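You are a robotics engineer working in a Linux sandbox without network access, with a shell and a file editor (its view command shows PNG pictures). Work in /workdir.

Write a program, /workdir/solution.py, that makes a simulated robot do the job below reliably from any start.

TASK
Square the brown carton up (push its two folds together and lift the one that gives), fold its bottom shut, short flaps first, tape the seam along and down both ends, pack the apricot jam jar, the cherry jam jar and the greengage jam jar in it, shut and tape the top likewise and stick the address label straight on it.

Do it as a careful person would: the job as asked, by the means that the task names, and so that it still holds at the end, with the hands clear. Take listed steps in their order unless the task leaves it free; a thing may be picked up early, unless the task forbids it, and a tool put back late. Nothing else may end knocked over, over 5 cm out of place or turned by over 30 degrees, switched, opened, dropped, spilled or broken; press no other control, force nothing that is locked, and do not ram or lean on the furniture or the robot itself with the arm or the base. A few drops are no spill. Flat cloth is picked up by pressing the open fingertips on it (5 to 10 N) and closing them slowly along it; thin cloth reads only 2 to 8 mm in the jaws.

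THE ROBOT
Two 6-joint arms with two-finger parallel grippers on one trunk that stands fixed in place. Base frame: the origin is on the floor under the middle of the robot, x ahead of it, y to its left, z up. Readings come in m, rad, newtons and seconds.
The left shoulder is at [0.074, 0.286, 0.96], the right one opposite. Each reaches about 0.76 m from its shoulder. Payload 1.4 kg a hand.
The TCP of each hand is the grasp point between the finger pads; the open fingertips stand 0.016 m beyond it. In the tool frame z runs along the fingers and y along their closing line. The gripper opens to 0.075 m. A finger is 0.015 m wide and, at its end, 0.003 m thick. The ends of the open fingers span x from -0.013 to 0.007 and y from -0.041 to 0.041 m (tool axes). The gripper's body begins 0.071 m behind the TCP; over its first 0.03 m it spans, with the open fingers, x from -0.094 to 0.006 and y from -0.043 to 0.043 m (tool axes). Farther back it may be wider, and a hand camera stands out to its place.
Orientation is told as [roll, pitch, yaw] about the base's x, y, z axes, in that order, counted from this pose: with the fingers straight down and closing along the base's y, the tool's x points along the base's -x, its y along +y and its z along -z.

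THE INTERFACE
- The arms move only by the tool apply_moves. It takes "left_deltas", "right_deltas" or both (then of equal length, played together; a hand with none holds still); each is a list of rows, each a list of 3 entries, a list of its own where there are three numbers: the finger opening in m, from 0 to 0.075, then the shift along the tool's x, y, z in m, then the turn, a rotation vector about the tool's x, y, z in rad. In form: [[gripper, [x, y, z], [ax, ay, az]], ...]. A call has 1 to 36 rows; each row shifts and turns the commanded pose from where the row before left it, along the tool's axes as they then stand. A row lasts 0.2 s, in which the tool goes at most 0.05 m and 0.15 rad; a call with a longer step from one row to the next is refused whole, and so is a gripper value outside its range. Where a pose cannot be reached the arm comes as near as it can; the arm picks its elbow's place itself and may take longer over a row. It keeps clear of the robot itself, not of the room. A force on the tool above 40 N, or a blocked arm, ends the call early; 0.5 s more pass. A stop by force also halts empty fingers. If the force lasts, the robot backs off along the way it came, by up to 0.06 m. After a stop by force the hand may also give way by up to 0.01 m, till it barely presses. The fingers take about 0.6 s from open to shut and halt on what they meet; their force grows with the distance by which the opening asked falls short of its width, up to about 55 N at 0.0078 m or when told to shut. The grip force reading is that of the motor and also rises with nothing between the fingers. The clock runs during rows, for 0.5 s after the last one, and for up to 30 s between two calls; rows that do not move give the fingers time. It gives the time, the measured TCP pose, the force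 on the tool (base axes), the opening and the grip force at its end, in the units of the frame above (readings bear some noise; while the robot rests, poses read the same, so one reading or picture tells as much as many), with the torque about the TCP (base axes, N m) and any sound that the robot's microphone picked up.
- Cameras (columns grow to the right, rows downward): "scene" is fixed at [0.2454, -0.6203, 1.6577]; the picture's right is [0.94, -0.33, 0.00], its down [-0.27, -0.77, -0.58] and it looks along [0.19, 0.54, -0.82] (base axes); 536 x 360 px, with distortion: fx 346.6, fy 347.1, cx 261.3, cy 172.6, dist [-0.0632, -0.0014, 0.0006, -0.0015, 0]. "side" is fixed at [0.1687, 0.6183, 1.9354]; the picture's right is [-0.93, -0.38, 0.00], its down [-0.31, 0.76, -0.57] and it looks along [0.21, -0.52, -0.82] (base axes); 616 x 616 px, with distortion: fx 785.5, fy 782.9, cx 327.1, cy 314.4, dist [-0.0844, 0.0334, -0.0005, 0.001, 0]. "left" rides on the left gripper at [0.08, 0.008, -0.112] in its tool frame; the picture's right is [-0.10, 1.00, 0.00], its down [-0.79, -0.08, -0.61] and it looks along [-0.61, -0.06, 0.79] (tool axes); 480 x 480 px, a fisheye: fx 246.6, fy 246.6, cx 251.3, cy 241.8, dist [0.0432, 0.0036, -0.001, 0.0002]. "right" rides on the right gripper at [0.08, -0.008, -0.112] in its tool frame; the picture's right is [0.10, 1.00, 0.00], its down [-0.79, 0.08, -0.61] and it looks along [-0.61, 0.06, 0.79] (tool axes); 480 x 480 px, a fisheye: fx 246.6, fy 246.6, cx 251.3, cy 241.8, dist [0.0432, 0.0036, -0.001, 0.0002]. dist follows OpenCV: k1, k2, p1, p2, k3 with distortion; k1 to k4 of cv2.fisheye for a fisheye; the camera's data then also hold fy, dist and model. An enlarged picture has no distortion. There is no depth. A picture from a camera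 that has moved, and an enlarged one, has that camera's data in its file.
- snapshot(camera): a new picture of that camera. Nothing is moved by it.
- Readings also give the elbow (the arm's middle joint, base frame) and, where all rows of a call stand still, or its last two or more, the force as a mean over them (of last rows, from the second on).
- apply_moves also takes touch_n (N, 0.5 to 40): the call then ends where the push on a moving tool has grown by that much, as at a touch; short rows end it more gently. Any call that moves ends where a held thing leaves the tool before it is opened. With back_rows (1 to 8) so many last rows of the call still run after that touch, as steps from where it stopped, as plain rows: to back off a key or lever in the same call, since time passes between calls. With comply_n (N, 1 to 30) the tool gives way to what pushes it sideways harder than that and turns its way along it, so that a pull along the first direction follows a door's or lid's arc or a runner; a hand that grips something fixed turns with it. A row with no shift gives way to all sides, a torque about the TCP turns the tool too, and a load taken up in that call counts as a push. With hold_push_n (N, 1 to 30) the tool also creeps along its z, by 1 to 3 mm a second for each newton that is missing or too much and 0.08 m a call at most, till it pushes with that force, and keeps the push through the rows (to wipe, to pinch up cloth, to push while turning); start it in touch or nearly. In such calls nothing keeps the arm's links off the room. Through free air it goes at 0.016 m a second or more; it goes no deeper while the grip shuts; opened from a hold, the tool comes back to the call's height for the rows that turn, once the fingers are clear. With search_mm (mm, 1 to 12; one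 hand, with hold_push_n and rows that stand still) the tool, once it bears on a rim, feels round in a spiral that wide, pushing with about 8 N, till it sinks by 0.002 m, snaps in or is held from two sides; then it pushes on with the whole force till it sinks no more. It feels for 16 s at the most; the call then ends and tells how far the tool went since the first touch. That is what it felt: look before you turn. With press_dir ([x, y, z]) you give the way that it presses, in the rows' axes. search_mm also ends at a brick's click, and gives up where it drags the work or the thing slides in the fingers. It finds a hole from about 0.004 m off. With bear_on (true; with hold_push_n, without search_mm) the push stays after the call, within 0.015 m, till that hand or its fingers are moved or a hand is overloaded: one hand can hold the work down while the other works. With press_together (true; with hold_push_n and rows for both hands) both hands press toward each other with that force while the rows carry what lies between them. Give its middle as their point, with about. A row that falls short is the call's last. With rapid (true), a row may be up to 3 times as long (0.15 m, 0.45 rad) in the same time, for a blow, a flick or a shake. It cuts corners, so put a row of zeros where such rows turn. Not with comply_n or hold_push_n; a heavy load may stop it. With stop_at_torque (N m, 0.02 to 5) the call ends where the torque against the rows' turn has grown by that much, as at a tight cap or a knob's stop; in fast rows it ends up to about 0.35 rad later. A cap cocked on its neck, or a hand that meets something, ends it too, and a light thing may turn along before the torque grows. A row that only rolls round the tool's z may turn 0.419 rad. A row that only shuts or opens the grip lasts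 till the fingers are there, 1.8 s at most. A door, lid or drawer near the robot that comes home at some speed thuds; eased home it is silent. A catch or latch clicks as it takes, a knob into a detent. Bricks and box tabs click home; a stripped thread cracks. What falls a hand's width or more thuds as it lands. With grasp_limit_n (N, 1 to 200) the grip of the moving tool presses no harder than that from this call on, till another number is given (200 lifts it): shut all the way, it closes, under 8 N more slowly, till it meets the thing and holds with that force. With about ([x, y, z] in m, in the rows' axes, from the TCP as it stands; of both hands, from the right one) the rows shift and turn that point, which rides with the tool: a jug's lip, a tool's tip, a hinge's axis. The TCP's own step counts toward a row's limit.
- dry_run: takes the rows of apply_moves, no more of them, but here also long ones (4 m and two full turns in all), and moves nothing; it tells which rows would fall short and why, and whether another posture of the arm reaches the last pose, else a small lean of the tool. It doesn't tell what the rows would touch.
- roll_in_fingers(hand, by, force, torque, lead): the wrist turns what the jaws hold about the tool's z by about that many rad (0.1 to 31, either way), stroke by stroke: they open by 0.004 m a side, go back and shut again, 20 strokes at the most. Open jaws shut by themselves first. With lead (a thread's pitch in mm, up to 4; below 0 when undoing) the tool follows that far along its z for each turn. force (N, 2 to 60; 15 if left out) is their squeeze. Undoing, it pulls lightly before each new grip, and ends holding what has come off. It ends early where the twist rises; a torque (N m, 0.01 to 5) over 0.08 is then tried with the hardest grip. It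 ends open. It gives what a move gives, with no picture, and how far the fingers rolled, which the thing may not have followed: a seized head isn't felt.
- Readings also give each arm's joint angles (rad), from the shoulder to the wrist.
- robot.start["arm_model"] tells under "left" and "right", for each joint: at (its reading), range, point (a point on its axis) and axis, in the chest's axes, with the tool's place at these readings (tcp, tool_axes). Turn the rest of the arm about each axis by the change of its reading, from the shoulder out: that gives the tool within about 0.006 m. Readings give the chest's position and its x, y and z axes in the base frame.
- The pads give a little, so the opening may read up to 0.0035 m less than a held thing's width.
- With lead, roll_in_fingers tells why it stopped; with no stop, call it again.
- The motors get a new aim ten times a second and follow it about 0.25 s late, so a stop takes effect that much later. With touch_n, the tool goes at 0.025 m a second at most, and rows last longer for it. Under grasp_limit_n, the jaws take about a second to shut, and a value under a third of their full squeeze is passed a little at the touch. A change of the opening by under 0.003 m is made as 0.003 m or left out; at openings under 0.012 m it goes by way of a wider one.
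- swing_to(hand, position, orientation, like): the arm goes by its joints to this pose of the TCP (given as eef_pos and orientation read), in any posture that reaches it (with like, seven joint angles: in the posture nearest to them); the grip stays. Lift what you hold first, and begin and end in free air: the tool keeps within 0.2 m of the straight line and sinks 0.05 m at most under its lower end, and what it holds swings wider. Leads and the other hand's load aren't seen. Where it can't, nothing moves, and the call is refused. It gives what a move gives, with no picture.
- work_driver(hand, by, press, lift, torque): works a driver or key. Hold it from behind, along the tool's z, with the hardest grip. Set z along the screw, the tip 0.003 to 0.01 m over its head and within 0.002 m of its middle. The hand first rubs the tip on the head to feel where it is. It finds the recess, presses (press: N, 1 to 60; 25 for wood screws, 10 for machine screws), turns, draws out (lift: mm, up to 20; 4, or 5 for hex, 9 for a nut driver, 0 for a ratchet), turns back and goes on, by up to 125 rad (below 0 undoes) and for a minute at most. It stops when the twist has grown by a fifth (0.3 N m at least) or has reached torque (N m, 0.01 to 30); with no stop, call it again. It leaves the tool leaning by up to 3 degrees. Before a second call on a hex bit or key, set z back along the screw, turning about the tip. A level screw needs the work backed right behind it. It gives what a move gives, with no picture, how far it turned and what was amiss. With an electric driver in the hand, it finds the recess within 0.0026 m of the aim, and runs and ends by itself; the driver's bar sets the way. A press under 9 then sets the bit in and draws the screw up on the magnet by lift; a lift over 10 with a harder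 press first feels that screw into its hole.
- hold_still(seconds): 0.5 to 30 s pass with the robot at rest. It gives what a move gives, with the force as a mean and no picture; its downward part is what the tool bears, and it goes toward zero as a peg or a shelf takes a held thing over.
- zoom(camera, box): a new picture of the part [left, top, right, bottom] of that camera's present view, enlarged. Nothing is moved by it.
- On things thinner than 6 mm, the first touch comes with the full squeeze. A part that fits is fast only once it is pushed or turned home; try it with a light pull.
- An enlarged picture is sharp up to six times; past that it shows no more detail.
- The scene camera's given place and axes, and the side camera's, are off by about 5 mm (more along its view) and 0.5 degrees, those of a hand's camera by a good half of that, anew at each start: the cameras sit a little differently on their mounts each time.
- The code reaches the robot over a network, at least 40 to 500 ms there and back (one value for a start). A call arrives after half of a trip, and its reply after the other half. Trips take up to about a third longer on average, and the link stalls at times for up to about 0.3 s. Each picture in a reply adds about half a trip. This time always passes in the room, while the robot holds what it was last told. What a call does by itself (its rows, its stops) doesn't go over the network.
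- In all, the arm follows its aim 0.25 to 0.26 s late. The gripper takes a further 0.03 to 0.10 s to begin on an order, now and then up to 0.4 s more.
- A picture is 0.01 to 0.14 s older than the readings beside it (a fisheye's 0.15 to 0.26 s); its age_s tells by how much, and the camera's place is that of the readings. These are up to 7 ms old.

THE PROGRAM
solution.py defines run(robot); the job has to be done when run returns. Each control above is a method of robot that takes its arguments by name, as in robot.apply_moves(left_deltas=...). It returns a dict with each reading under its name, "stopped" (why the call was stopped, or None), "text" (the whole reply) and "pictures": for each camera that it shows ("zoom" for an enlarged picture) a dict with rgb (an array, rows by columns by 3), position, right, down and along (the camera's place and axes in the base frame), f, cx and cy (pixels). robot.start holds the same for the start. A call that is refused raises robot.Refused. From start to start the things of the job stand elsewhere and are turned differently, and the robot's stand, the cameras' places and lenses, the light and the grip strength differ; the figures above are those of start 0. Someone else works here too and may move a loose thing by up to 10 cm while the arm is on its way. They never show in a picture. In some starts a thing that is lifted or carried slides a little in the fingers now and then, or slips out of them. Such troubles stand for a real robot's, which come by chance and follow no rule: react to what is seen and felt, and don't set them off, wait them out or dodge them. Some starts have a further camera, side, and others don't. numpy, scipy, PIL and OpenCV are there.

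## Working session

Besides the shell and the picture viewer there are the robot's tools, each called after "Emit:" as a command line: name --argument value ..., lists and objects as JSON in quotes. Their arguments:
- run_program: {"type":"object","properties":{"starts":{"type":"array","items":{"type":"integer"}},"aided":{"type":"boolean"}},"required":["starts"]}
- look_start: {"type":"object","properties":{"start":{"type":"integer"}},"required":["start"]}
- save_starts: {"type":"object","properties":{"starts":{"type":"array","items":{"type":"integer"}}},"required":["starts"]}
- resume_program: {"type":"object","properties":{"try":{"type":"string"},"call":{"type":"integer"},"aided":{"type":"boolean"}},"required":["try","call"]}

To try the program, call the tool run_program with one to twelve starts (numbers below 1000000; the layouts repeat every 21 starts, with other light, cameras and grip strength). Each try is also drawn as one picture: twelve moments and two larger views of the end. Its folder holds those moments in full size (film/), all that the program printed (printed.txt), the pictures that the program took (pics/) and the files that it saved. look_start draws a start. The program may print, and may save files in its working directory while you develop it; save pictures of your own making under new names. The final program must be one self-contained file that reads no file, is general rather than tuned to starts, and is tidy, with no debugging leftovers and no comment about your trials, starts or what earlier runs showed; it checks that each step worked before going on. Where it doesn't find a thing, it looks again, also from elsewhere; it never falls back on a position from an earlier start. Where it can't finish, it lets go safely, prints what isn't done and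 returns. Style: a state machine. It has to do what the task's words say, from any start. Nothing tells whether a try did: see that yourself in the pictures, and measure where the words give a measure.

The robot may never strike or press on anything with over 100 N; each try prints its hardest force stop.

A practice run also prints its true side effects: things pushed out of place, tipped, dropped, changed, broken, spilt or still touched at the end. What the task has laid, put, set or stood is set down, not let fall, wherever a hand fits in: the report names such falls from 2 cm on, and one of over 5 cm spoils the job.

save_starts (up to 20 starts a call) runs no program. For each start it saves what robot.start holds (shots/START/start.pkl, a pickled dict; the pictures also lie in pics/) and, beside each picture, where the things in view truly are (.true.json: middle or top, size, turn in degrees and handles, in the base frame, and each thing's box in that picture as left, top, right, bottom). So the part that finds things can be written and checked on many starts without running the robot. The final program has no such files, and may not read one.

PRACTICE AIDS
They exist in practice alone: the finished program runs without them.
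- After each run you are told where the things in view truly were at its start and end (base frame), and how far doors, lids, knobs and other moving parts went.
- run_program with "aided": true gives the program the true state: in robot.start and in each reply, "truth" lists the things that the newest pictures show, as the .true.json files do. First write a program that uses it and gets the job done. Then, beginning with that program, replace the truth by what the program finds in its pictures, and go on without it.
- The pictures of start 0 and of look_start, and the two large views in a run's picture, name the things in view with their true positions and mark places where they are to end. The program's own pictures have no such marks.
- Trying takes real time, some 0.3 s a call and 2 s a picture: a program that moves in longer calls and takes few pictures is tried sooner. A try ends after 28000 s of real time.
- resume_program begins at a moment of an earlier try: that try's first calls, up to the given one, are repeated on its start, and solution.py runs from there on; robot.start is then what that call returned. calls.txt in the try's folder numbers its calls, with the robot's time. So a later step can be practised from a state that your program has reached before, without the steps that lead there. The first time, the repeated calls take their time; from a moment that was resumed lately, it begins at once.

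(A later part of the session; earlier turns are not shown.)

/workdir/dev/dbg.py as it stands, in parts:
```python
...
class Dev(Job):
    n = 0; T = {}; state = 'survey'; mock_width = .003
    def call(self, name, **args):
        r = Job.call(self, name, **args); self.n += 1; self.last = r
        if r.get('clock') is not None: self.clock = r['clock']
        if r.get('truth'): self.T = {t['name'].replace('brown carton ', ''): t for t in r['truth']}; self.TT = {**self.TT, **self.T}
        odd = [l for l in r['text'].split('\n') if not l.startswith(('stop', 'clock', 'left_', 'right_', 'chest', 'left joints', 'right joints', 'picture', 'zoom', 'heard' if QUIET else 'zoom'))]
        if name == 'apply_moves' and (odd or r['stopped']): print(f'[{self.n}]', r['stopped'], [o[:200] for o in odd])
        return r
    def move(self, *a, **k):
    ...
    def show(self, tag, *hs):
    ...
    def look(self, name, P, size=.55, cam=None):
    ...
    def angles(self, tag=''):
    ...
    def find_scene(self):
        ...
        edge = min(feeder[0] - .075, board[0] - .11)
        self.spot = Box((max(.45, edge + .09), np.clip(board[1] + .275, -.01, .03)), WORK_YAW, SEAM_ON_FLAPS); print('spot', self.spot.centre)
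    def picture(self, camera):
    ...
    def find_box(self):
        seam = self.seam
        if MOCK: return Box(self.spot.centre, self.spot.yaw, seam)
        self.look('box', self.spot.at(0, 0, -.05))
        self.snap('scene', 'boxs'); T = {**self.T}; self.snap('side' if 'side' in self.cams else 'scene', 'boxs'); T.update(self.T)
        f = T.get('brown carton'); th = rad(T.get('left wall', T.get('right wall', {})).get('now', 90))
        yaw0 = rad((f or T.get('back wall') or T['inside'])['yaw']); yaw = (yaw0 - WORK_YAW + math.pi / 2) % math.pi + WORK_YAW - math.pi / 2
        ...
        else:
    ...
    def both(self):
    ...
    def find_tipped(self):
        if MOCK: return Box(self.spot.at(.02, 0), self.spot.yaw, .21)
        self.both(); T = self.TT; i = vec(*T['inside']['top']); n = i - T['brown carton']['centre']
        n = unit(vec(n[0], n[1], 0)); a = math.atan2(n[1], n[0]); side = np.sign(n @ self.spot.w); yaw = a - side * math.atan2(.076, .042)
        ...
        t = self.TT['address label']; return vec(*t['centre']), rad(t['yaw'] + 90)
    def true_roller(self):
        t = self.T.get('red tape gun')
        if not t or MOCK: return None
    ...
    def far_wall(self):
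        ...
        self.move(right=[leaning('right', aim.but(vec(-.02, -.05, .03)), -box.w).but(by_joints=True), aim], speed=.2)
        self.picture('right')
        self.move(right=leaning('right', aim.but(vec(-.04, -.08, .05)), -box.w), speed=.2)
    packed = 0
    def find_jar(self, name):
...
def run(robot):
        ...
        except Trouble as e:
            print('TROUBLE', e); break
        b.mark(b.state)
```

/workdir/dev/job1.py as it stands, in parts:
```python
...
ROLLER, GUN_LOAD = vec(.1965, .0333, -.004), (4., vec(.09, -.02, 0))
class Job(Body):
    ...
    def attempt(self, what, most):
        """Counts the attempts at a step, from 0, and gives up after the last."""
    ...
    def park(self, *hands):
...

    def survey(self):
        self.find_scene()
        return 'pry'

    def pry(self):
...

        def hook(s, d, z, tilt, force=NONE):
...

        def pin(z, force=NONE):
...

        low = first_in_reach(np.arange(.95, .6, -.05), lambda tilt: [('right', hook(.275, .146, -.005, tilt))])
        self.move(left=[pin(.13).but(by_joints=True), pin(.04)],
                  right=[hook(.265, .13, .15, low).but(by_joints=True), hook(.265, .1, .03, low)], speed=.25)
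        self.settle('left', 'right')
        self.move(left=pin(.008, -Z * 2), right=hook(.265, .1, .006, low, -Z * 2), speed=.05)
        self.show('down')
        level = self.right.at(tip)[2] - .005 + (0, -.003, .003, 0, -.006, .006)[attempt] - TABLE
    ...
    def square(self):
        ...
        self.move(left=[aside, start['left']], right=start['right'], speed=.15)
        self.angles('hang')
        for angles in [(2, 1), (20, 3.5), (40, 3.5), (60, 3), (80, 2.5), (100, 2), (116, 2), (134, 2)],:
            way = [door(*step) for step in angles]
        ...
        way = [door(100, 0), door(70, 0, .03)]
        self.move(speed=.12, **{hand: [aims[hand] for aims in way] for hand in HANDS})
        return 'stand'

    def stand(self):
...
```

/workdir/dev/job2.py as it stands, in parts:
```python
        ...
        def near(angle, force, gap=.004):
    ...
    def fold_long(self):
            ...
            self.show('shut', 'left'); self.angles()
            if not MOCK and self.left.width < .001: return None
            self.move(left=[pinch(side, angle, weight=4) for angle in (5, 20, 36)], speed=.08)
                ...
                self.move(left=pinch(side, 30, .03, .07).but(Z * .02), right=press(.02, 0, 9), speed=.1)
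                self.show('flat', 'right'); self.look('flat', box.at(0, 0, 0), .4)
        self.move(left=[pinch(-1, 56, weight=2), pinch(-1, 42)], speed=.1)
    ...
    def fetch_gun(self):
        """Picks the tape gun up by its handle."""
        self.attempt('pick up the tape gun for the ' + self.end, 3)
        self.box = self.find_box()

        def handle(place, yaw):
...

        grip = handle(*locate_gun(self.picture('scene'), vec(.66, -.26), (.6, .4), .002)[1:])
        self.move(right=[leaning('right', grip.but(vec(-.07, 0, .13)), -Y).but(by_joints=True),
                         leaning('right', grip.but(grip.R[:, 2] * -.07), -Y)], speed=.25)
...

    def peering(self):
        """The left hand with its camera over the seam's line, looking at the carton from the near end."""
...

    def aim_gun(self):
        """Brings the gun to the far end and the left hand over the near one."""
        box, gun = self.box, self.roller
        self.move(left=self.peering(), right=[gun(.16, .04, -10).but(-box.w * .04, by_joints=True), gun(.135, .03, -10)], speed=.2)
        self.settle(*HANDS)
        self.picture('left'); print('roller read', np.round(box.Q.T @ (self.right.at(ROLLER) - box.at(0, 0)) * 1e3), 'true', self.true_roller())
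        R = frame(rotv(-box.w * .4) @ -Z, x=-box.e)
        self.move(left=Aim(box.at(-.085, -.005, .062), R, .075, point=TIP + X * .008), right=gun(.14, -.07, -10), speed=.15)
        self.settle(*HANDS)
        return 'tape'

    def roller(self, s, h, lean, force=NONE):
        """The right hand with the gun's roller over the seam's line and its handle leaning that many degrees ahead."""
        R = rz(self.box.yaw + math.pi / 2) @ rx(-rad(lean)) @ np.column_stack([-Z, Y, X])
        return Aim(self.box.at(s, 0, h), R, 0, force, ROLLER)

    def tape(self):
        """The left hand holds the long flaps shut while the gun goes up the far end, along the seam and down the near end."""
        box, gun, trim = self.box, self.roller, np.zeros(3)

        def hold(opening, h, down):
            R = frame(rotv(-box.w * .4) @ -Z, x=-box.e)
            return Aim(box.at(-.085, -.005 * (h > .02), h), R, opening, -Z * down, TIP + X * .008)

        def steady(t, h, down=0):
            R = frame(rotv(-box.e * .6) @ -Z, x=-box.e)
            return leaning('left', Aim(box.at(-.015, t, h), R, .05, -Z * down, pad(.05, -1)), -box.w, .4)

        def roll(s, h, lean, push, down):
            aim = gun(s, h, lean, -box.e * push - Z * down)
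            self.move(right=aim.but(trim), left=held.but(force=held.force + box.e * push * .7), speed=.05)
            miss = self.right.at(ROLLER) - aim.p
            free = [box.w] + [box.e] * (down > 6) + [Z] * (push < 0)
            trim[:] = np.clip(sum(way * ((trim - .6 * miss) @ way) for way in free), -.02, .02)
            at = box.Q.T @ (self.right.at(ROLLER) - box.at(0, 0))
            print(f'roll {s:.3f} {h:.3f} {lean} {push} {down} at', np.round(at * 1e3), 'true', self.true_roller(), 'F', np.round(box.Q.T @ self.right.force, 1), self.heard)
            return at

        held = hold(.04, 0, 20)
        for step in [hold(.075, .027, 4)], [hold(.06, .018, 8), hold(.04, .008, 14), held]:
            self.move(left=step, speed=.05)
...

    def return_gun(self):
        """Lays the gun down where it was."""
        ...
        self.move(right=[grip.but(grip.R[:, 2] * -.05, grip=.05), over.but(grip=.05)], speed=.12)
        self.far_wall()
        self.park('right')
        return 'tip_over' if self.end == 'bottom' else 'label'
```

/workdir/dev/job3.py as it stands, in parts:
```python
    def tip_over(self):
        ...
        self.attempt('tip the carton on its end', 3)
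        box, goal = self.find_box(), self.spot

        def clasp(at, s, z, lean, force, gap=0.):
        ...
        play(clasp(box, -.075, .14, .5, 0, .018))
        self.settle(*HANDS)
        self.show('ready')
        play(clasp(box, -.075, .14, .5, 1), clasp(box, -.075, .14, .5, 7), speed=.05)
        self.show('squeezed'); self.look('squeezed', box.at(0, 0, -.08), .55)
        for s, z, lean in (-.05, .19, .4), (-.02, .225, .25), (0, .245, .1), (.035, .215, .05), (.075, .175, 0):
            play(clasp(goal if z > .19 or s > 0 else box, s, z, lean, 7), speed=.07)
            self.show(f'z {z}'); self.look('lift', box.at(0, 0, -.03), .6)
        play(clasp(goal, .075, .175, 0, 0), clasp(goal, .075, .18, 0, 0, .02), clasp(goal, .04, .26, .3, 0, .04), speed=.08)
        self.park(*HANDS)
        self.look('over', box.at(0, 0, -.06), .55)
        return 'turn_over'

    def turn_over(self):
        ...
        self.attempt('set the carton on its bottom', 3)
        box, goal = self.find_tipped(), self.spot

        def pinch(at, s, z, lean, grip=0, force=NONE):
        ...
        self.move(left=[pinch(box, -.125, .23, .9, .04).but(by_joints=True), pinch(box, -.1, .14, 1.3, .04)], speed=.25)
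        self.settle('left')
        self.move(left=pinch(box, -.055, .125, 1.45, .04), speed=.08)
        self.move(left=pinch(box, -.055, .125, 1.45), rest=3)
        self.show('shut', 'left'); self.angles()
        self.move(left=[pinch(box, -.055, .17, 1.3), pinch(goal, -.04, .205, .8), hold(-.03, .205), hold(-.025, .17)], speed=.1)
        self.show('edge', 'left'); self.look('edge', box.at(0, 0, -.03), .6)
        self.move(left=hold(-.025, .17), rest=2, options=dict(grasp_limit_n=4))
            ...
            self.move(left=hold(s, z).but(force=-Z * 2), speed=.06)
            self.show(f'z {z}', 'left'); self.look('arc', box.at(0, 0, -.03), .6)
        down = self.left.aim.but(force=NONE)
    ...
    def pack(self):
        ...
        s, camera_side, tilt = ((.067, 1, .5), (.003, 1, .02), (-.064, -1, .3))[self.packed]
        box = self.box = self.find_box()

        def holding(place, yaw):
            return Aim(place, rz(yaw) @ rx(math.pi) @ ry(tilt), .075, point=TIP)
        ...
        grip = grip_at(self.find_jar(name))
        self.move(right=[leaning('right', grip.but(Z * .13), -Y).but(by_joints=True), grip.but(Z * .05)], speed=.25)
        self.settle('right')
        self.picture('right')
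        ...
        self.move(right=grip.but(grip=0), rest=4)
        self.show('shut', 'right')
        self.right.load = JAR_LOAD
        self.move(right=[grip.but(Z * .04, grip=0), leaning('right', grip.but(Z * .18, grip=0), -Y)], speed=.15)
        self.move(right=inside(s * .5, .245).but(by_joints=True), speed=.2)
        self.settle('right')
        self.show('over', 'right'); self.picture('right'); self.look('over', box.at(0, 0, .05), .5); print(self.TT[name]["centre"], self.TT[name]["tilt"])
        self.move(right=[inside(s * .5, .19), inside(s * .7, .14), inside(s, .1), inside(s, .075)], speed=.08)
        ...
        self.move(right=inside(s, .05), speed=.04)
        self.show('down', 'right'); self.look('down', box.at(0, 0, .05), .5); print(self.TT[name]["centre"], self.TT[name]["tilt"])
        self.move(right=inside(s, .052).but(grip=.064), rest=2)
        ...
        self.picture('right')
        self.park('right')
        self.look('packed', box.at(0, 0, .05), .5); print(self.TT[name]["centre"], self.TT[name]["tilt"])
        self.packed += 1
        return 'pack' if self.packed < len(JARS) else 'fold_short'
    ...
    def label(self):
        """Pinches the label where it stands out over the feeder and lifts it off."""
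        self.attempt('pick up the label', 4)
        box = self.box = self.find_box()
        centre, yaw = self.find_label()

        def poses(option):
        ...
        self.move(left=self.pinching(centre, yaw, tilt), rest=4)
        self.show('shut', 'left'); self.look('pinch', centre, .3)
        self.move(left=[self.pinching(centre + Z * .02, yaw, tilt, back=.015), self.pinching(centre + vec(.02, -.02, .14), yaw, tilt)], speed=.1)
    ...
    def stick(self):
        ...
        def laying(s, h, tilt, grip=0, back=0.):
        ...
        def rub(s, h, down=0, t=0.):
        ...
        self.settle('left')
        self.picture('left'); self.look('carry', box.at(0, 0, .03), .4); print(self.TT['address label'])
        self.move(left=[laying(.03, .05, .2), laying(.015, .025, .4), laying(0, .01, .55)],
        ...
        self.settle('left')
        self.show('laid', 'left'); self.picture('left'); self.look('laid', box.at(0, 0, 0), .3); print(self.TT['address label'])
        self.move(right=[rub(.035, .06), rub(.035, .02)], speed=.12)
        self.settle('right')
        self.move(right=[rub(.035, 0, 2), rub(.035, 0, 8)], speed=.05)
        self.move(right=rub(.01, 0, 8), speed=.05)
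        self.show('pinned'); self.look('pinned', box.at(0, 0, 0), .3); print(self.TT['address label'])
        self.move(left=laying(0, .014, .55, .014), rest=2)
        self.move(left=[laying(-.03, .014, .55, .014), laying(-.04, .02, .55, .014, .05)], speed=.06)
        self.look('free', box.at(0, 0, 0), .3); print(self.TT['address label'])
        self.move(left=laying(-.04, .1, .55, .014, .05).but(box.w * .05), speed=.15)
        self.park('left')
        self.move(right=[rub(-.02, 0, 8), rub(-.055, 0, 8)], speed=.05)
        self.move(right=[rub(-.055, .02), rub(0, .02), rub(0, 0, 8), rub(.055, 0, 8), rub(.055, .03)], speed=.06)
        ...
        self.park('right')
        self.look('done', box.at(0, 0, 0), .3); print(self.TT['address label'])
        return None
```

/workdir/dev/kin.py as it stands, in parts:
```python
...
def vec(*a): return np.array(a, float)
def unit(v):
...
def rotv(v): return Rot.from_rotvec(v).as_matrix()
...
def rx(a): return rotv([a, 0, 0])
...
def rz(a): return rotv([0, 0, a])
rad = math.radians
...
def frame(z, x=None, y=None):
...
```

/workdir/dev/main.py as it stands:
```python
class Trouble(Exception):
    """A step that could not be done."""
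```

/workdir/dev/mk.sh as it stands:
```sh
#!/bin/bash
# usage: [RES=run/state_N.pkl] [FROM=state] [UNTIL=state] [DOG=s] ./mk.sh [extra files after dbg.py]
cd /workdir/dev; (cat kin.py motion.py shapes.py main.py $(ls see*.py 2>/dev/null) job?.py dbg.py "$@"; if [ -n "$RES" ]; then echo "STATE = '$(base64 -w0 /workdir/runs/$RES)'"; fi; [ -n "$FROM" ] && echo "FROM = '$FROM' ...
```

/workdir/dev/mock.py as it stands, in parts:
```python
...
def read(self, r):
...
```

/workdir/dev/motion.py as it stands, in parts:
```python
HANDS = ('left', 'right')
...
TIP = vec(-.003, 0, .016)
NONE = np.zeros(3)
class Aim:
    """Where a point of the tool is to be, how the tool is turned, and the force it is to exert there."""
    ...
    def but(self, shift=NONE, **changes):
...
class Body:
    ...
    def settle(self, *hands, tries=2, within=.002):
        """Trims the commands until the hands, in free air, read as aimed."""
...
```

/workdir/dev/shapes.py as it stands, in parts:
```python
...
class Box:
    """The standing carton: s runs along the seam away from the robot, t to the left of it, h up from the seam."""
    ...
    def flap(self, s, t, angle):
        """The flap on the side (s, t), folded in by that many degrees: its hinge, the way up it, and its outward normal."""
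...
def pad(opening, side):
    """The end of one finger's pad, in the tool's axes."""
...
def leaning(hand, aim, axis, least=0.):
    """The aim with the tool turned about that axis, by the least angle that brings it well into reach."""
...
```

View /tmp/m.png

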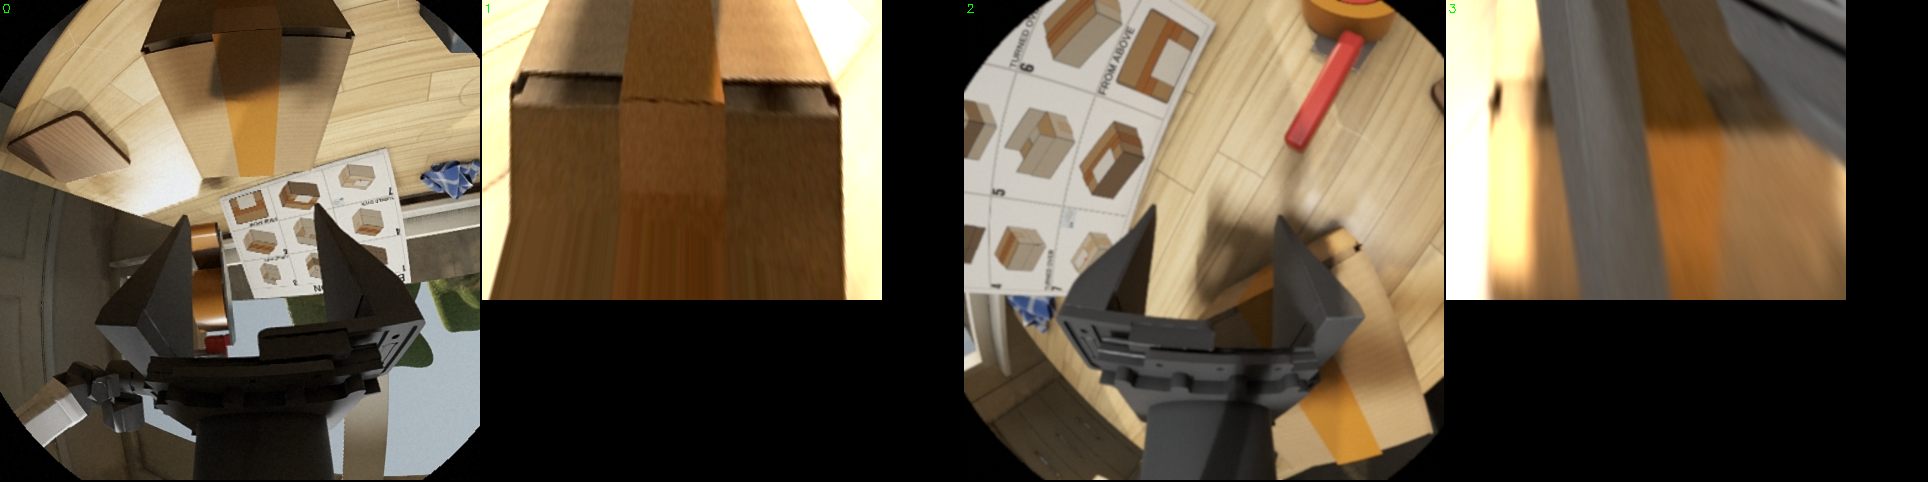

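```bash
cd /workdir/dev
python3 - <<'E'
s=open('job2.py').read()
i=s.index("    def peering(self):"); j=s.index("    def return_gun")
s=s[:i]+'''    def aim_gun(self):
        """Brings the gun to the far end and sees from the near one how far its roller is off the seam's line."""
        self.move(left=self.peering('left', self.box), speed=.25)
        self.settle('left')
        self.picture('left')
        box = self.box = self.find_box()
        gun, self.aside = self.roller, 0.
        self.move(right=[gun(.16, .04, -10).but(-box.w * .04, by_joints=True), gun(.14, -.01, -10)], speed=.2)
        self.settle('right')
        self.picture('left')
        self.aside = self.find_roller()
        self.move(left=self.straddle(.075, .062), right=gun(.14, -.065, -10), speed=.15)
        self.settle(*HANDS)
        self.picture('left')
        return 'tape'

    def roller(self, s, h, lean, force=NONE):
        """The right hand with the gun's roller over the seam's line and its handle leaning that many degrees ahead."""
        R = rz(self.box.yaw + math.pi / 2) @ rx(-rad(lean)) @ np.column_stack([-Z, Y, X])
        return Aim(self.box.at(s, self.aside, h), R, 0, force, ROLLER)

    def straddle(self, opening, h, down=0):
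        """The left hand at the near end, a finger on each long flap."""
        box = self.box
        R = frame(rotv(-box.w * .4) @ -Z, x=-box.e)
        return Aim(box.at(-.085, -.005 * (h > .02), h), R, opening, -Z * down, TIP + X * .008)

    def tape(self):
        """The left hand holds the long flaps shut while the gun goes up the far end, along the seam and down the near end."""
        box, gun, trim = self.box, self.roller, np.zeros(3)

        def steady(t, h, down=0):
            R = frame(rotv(-box.e * .6) @ -Z, x=-box.e)
            return leaning('left', Aim(box.at(-.015, t, h), R, .05, -Z * down, pad(.05, -1)), -box.w, .4)

        def roll(s, h, lean, push, down):
            aim = gun(s, h, lean, -box.e * push - Z * down)
            self.move(right=aim.but(trim), left=held.but(force=held.force + box.e * push * .7), speed=.05)
            miss = self.right.at(ROLLER) - aim.p
            free = [box.w] + [box.e] * (down > 6) + [Z] * (push < 0)
            trim[:] = np.clip(sum(way * ((trim - .6 * miss) @ way) for way in free), -.02, .02)
            at = box.Q.T @ (self.right.at(ROLLER) - box.at(0, 0))
            print(f'roll {s:.3f} {h:.3f} {lean} {push} {down} at', np.round(at * 1e3), 'true', self.true_roller(), 'F', np.round(box.Q.T @ self.right.force), self.heard[7:])
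            return at

        def lay(back, *steps):
            line = self.aside
            for shift in 0, .009, -.009, .018, -.018:
                self.aside, sounds = line + shift, ''
                for step in [back] * 2 * (shift != 0) + list(steps):
                    at = roll(*step)
                    sounds += self.heard
                if sounds.endswith('rip'):
                    return at
            raise Trouble('the gun lays no tape')

        held = self.straddle(.04, 0, 20)
        for way in [self.straddle(.075, .027, 4)], [self.straddle(.06, .018, 8), self.straddle(.04, .008, 14), held]:
            self.move(left=way, speed=.05)
        self.show('hold', 'left'); self.angles()
        roll(.121, -.068, -10, 1, 0)
        wall = lay((.121, -.066, -10, 1, 0), (.117, -.058, -10, 6, 0), (.117, -.04, -10, 7, 0), (.117, -.016, -10, 6, 0))[0]
        for h in np.arange(-.006, .036, .006):
            if roll(.117, h, -5, 3.2, 0)[0] < wall - .009:
                break
        roll(.1, .012, 0, 0, 9)
        lay((.095, .012, 0, 0, 2), (.08, .012, 0, 1.2, 9), (.055, .012, 0, 1.2, 9))
        lay((.06, .012, 0, 0, 2), (.022, .012, 0, 1.2, 9))
        lifted = held.but(box.way(-.02, 0, .03), force=NONE)
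        self.move(left=[held.but(force=-Z * 3), lifted, lifted.but(box.way(0, .07, .01), R=rotv(-box.e * .5) @ lifted.R),
                        steady(.07, .035), steady(.055, .015)], speed=.15)
        held = steady(.055, 0, 14)
        self.move(left=[steady(.055, 0, 3), held], speed=.06)
        self.show('steady', 'left'); self.angles()
        lay((.025, .012, 0, 0, 2), (-.015, .012, 16, 1.2, 9))
        lay((-.012, .012, 16, 0, 2), (-.05, .012, 36, 1.2, 9))
        level = lay((-.05, .012, 36, 0, 2), (-.072, .012, 54, 1.2, 9), (-.09, .012, 54, 1.2, 7))[2]
        for s in np.arange(-.102, -.15, -.007):
            if roll(s, level + .004, 54, 2, 3)[2] < level - .012:
                break
        roll(-.119, level - .03, 54, -2, 1.2)
        lay((-.121, level - .03, 54, -1, 1.2), (-.117, level - .034, 54, -5, 1.2), (-.117, level - .052, 54, -6, 1.2))
        roll(-.117, level - .066, 54, -6, 1.2)
        for lean in 42, 32, 22:
            roll(-.117, level - .066, lean, -2, 0)
            if 'snap' in self.heard:
                break
        self.move(right=[gun(-.135, -.05, 28), gun(-.14, .04, 15), gun(-.1, .06, 0).but(-box.w * .05)],
                  left=[steady(.055, 0, 8), steady(.06, .02), steady(.09, .05).but(box.e * -.03)], speed=.12)
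        print('left the carton', self.heard)
        self.move(right=gun(.16, .06, 0).but(-box.w * .08, by_joints=True), left=self.peering('left', box), speed=.2)
        self.picture('left')
        return 'return_gun'

'''+s[j:]
i=s.index("    def roller(self, s, h, lean, force=NONE):"); j=s.index("    def aim_gun")
assert i>j
s=s.replace("        self.far_wall()\n","")
s=s.replace("""        self.attempt('pick up the tape gun for the ' + self.end, 3)
        self.box = self.find_box()
""","""        self.attempt('pick up the tape gun for the ' + self.end, 3)
""")
s=s.replace("""        box = self.box = self.find_box()
        offset =""","""        self.peer(self.spot, *HANDS)
        box = self.box = self.find_box()
        offset =""")
s=s.replace("""        self.settle(*HANDS)
        self.move(left=[near(0, .5)""","""        self.settle(*HANDS)
        self.picture('left'); self.picture('right')
        self.move(left=[near(0, .5)""")
s=s.replace("""            self.settle('left')
            self.move(left=pinch(side, 0, .03), speed=.08)""","""            self.settle('left')
            self.picture('left')
            self.move(left=pinch(side, 0, .03), speed=.08)""")
s=s.replace("; self.look('flat', box.at(0, 0, 0), .4)","; self.angles()")
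s=s.replace("if not MOCK and self.left.width < .001: return None","if self.left.width < .001: raise Trouble('missed the long flap')")
s=s.replace("""        self.show('shut', 'right')
        self.right.load = GUN_LOAD""","""        self.show('shut', 'right')
        if not MOCK and not .018 < self.right.width < .026: raise Trouble('missed the gun')
        self.right.load = GUN_LOAD""")
open('job2.py','w').write(s)

s=open('job1.py').read()
s=s.replace('''    def survey(self):
        self.find_scene()
''','''    def peering(self, hand, box):
        """A pose in which that hand's camera has the whole carton in view: the left from its near end, the right from its side."""
        if hand == 'left':
            aim = Aim(box.at(-.1, 0, .14), frame(-Z, x=-box.e), .075)
            return leaning(hand, aim, -box.w, .6).but(by_joints=True)
        aim = Aim(box.at(.02, -.12, .125), frame(-Z, x=-box.w), .075)
        return leaning(hand, aim, box.e, .6).but(by_joints=True)

    def peer(self, box, *hands):
        box = Box(box.centre, box.yaw, self.seam)
        self.move(speed=.3, **{hand: self.peering(hand, box) for hand in hands})
        for hand in hands:
            self.picture(hand)

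    def survey(self):
        self.park(*HANDS)
        for camera in self.robot.start['pictures']:
            self.picture(camera)
        self.find_scene()
''')
s=s.replace("""        self.settle('left', 'right')
        self.move(left=pin(.008, -Z * 2)""","""        self.settle('left', 'right')
        self.picture('left'); self.picture('right')
        self.move(left=pin(.008, -Z * 2)""")
s=s.replace("""        self.move(left=[pin(.13).but(by_joints=True), pin(.04)],
                  right=[hook(.265, .13, .15, low).but(by_joints=True), hook(.265, .1, .03, low)], speed=.25)
""","""        self.move(left=pin(.13).but(by_joints=True), right=hook(.265, .13, .15, low).but(by_joints=True), speed=.25)
        self.picture('right')
        self.move(left=pin(.04), right=hook(.265, .1, .03, low), speed=.2)
""")
s=s.replace("        self.angles('hang')\n","        self.picture('left'); self.angles('hang')\n")
s=s.replace("""        self.move(speed=.12, **{hand: [aims[hand] for aims in way] for hand in HANDS})
        return 'stand'""","""        self.move(speed=.12, **{hand: [aims[hand] for aims in way] for hand in HANDS})
        self.picture('left'); self.angles('sprung')
        return 'stand'""")
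s=s.replace("""        self.park('right')
        self.look('stands', box.at(0, 0, -.05))
""","""        self.park('right')
        self.picture('scene'); self.angles('stands')
""")
open('job1.py','w').write(s)

s=open('job3.py').read()
s=s.replace("""        box, goal = self.find_box(), self.spot
""","""        self.peer(self.box, *HANDS)
        box, goal = self.find_box(), self.spot
""")
s=s.replace("        self.show('ready')\n","        self.show('ready'); self.picture('left'); self.picture('right')\n")
s=s.replace("; self.look('squeezed', box.at(0, 0, -.08), .55)","").replace("; self.look('lift', box.at(0, 0, -.03), .6)","; self.angles()")
s=s.replace("""        self.park(*HANDS)
        self.look('over', box.at(0, 0, -.06), .55)
""","""        self.park(*HANDS)
        self.picture('scene')
""")
s=s.replace("        box, goal = self.find_tipped(), self.spot\n","        self.peer(self.spot, 'left')\n        box, goal = self.find_tipped(), self.spot\n")
s=s.replace("""        self.settle('left')
        self.move(left=pinch(box, -.055, .125, 1.45, .04)""","""        self.settle('left')
        self.picture('left')
        self.move(left=pinch(box, -.055, .125, 1.45, .04)""")
s=s.replace("        self.show('shut', 'left'); self.angles()\n","        self.show('shut', 'left'); self.angles()\n        if self.left.width < .001: raise Trouble('missed the flap')\n")
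s=s.replace("; self.look('edge', box.at(0, 0, -.03), .6)","; self.angles()").replace("; self.look('arc', box.at(0, 0, -.03), .6)","; self.angles()")
s=s.replace("        self.look('over', box.at(0, 0, -.06), .55)\n","        self.picture('scene')\n")
s=s.replace("        box = self.box = self.find_box()\n\n        def holding","        self.peer(self.spot, 'right')\n        box = self.box = self.find_box()\n\n        def holding")
s=s.replace("; self.look('over', box.at(0, 0, .05), .5); print(self.TT[name][\"centre\"], self.TT[name][\"tilt\"])","")
s=s.replace("; self.look('down', box.at(0, 0, .05), .5)","")
s=s.replace("""        self.picture('right')
        self.park('right')
        self.look('packed', box.at(0, 0, .05), .5); print(""","""        self.picture('right')
        print(""")
s=s.replace("""        self.move(right=[leaning('right', grip.but(Z * .13), -Y).but(by_joints=True), grip.but(Z * .05)], speed=.25)
""","""        self.move(right=leaning('right', grip.but(Z * .17), -Y).but(by_joints=True), speed=.25)
        self.picture('right')
        self.move(right=grip.but(Z * .05), speed=.2)
""")
s=s.replace("        self.show('shut', 'right')\n        self.right.load = JAR","        self.show('shut', 'right')\n        if not MOCK and self.right.width < .04: raise Trouble('missed the jar')\n        self.right.load = JAR")
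s=s.replace("""        self.attempt('pick up the label', 4)
""","""        self.attempt('pick up the label', 4)
        self.peer(self.box, *HANDS)
        self.park('right')
""")
s=s.replace("; self.look('pinch', centre, .3)","").replace("; self.look('carry', box.at(0, 0, .03), .4)","").replace("; self.look('laid', box.at(0, 0, 0), .3)","")
i=s.index("        self.move(right=[rub(.035, 0, 2)"); j=s.index("        self.move(left=laying(0, .014, .55, .014), rest=2)")
s=s[:i]+"""        self.move(right=[rub(.035, 0, 2), rub(.035, 0, 8)], speed=.05)
        self.show('pinned')
"""+s[j:]
s=s.replace("        self.look('free', box.at(0, 0, 0), .3); print(self.TT['address label'])\n","")
i=s.index("        self.move(right=[rub(-.02, 0, 8)"); j=s.index("        self.look('done'")
s=s[:i]+"""        for s in .05, .018, .002, -.014, -.03, -.046:
            self.move(right=[self.right.aim.but(Z * .018, force=NONE), rub(s, .018), rub(s, 0, 2), rub(s, 0, 8)], speed=.08)
        self.move(right=[rub(s, .03), rub(0, .1, t=-.08)], speed=.15)
        self.peer(box, 'right')
        self.park('right')
"""+s[j:]
open('job3.py','w').write(s)

s=open('dbg.py').read()
i=s.index("    def true_roller"); j=s.index("    packed = 0")
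s=s[:i]+'''    def roller_truly(self):
        t = self.T.get('red tape gun')
        if not t or MOCK: return None
        c, h = vec(*t['centre']), vec(*t['handles'][0]); R = self.right.R
        a = unit(c - h); b = unit(R[:, 1] - a * (a @ R[:, 1])); k = math.atan2(17, 93)
        u, v = a * math.cos(k) + b * math.sin(k), b * math.cos(k) - a * math.sin(k)
        return c + u * .1415 + v * .0503
    def true_roller(self):
        p = self.roller_truly()
        return None if p is None else np.round(self.box.Q.T @ (p - self.box.at(0, 0)) * 1e3)
    def find_roller(self):
        p = self.roller_truly()
        if p is None: print('NO GUN TRUTH'); return 0.
        print('roller error', np.round(self.box.Q.T @ (p - self.right.at(ROLLER)) * 1e3))
        return (self.right.at(ROLLER) - p) @ self.box.w
'''+s[j:]
i=s.index("        self.look('box', self.spot.at"); j=s.index("        f = T.get('brown carton')")
s=s[:i]+"        T = self.fresh\n"+s[j:]
s=s.replace("self.TT = {**self.TT, **self.T}\n","self.TT = {**self.TT, **self.T}\n        if name == 'snapshot': self.fresh = {**(self.fresh if self.was == name else {}), **self.T}\n        self.was = name\n")
s=s.replace("n = 0; T = {};","n = 0; T = {}; fresh = {}; was = None;")
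s=s.replace("self.both(); T = self.TT; i = vec(*T['inside']['top']); n = i - T['brown carton']['centre']","T = self.fresh; i = vec(*T['inside']['top']); n = i - (T.get('brown carton') or T['back wall'])['centre']")
s=s.replace("np.clip(board[1] + .275, -.01, .03)","np.clip(max(board[1] + .275, T['red tape gun']['centre'][1] + .26), -.01, .07)")
s=s.replace("""            print('TROUBLE', e); break
""","""            print('TROUBLE', e); b.picture('scene'); break
""")
open('dbg.py','w').write(s)
E
grep -n "def roller" job2.py; ./mk.sh; timeout 900 python3 mock.py 0 1 3 5 8 10 11 15 19 2>&1 | cut -c1-150
```

```text
128:    def roller(self, s, h, lean, force=NONE):
ok
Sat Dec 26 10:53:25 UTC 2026
Traceback (most recent call last):
  File "/workdir/dev/mock.py", line 74, in <module>
    m.run(R())
    ~~~~~^^^^^
  File "solution.py", line 1166, in run
    _run(robot)
    ~~~~^^^^^^^
  File "solution.py", line 1144, in run
    b.state = getattr(b, b.state)()
              ~~~~~~~~~~~~~~~~~~~^^
  File "solution.py", line 496, in survey
    self.find_scene()
    ~~~~~~~~~~~~~~~^^
  File "solution.py", line 1074, in find_scene
    self.spot = Box((max(.45, edge + .09), np.clip(max(board[1] + .275, T['red tape gun']['centre'][1] + .26), -.01, .07)), WORK_YAW, SEAM_ON_FLAPS); 
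                                                                        ~^^^^^^^^^^^^^^^^
KeyError: 'red tape gun'
```

```bash
cd /workdir/dev; ls -la; wc -l *.py; cat mk.sh
```

```text
total 180
drwxr-xr-x 2 agent agent  4096 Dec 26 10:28 .
drwxr-xr-x 8 agent agent  4096 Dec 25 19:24 ..
-rw-r--r-- 1 agent agent  4567 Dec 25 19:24 bot0.py
-rw-r--r-- 1 agent agent  1635 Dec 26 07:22 col.py
-rw-r--r-- 1 agent agent  9398 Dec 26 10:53 dbg.py
-rw-r--r-- 1 agent agent   864 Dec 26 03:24 dog.py
-rw-r--r-- 1 agent agent  1194 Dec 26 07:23 e1.py
-rw-r--r-- 1 agent agent  3939 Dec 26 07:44 e2.py
-rw-r--r-- 1 agent agent  1796 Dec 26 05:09 e_door.py
-rw-r--r-- 1 agent agent  1370 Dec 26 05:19 e_gun.py
-rw-r--r-- 1 agent agent  1170 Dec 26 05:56 e_long.py
-rw-r--r-- 1 agent agent  1064 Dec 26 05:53 e_over.py
-rw-r--r-- 1 agent agent  1630 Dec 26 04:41 e_pinhook.py
-rw-r--r-- 1 agent agent  1070 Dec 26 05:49 e_short.py
-rw-r--r-- 1 agent agent  2234 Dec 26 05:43 e_stand.py
-rw-r--r-- 1 agent agent  3389 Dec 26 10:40 e_tape.py
-rw-r--r-- 1 agent agent  1626 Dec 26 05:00 e_wedge.py
-rw-r--r-- 1 agent agent  8404 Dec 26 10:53 job1.py
-rw-r--r-- 1 agent agent 12033 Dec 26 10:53 job2.py
-rw-r--r-- 1 agent agent  9621 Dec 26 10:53 job3.py
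-rw-r--r-- 1 agent agent  5794 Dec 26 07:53 kin.py
-rw-r--r-- 1 agent agent    69 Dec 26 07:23 main.py
-rwxr-xr-x 1 agent agent   502 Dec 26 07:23 mk.sh
-rw-r--r-- 1 agent agent  4413 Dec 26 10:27 mock.py
-rw-r--r-- 1 agent agent   589 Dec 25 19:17 mont.py
-rw-r--r-- 1 agent agent  9124 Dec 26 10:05 motion.py
-rw-r--r-- 1 agent agent  1030 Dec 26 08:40 off.py
-rw-r--r-- 1 agent agent  2648 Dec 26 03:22 reg.py
-rw-r--r-- 1 agent agent  4563 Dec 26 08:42 see0.py
-rw-r--r-- 1 agent agent  2302 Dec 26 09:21 shapes.py
-rw-r--r-- 1 agent agent    11 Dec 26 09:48 top.py
   89 bot0.py
   25 col.py
  141 dbg.py
   21 dog.py
   19 e1.py
   62 e2.py
   29 e_door.py
   19 e_gun.py
   19 e_long.py
   19 e_over.py
   27 e_pinhook.py
   18 e_short.py
   36 e_stand.py
   51 e_tape.py
   26 e_wedge.py
  156 job1.py
  218 job2.py
  182 job3.py
  115 kin.py
    4 main.py
   76 mock.py
   11 mont.py
  191 motion.py
   17 off.py
   47 reg.py
   80 see0.py
   60 shapes.py
    1 top.py
 1759 total
#!/bin/bash
# usage: [RES=run/state_N.pkl] [FROM=state] [UNTIL=state] [DOG=s] ./mk.sh [extra files after dbg.py]
cd /workdir/dev; (cat kin.py motion.py shapes.py main.py $(ls see*.py 2>/dev/null) job?.py dbg.py "$@"; if [ -n "$RES" ]; then echo "STATE = '$(base64 -w0 /workdir/runs/$RES)'"; fi; [ -n "$FROM" ] && echo "FROM = '$FROM'"; [ -n "$UNTIL" ] && echo "UNTIL = '$UNTIL'"; sed "s/DOGTIME/${DOG:-600}/g" dog.py) > /workdir/solution.py; python3 -m py_compile /workdir/solution.py && echo ok; date
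```

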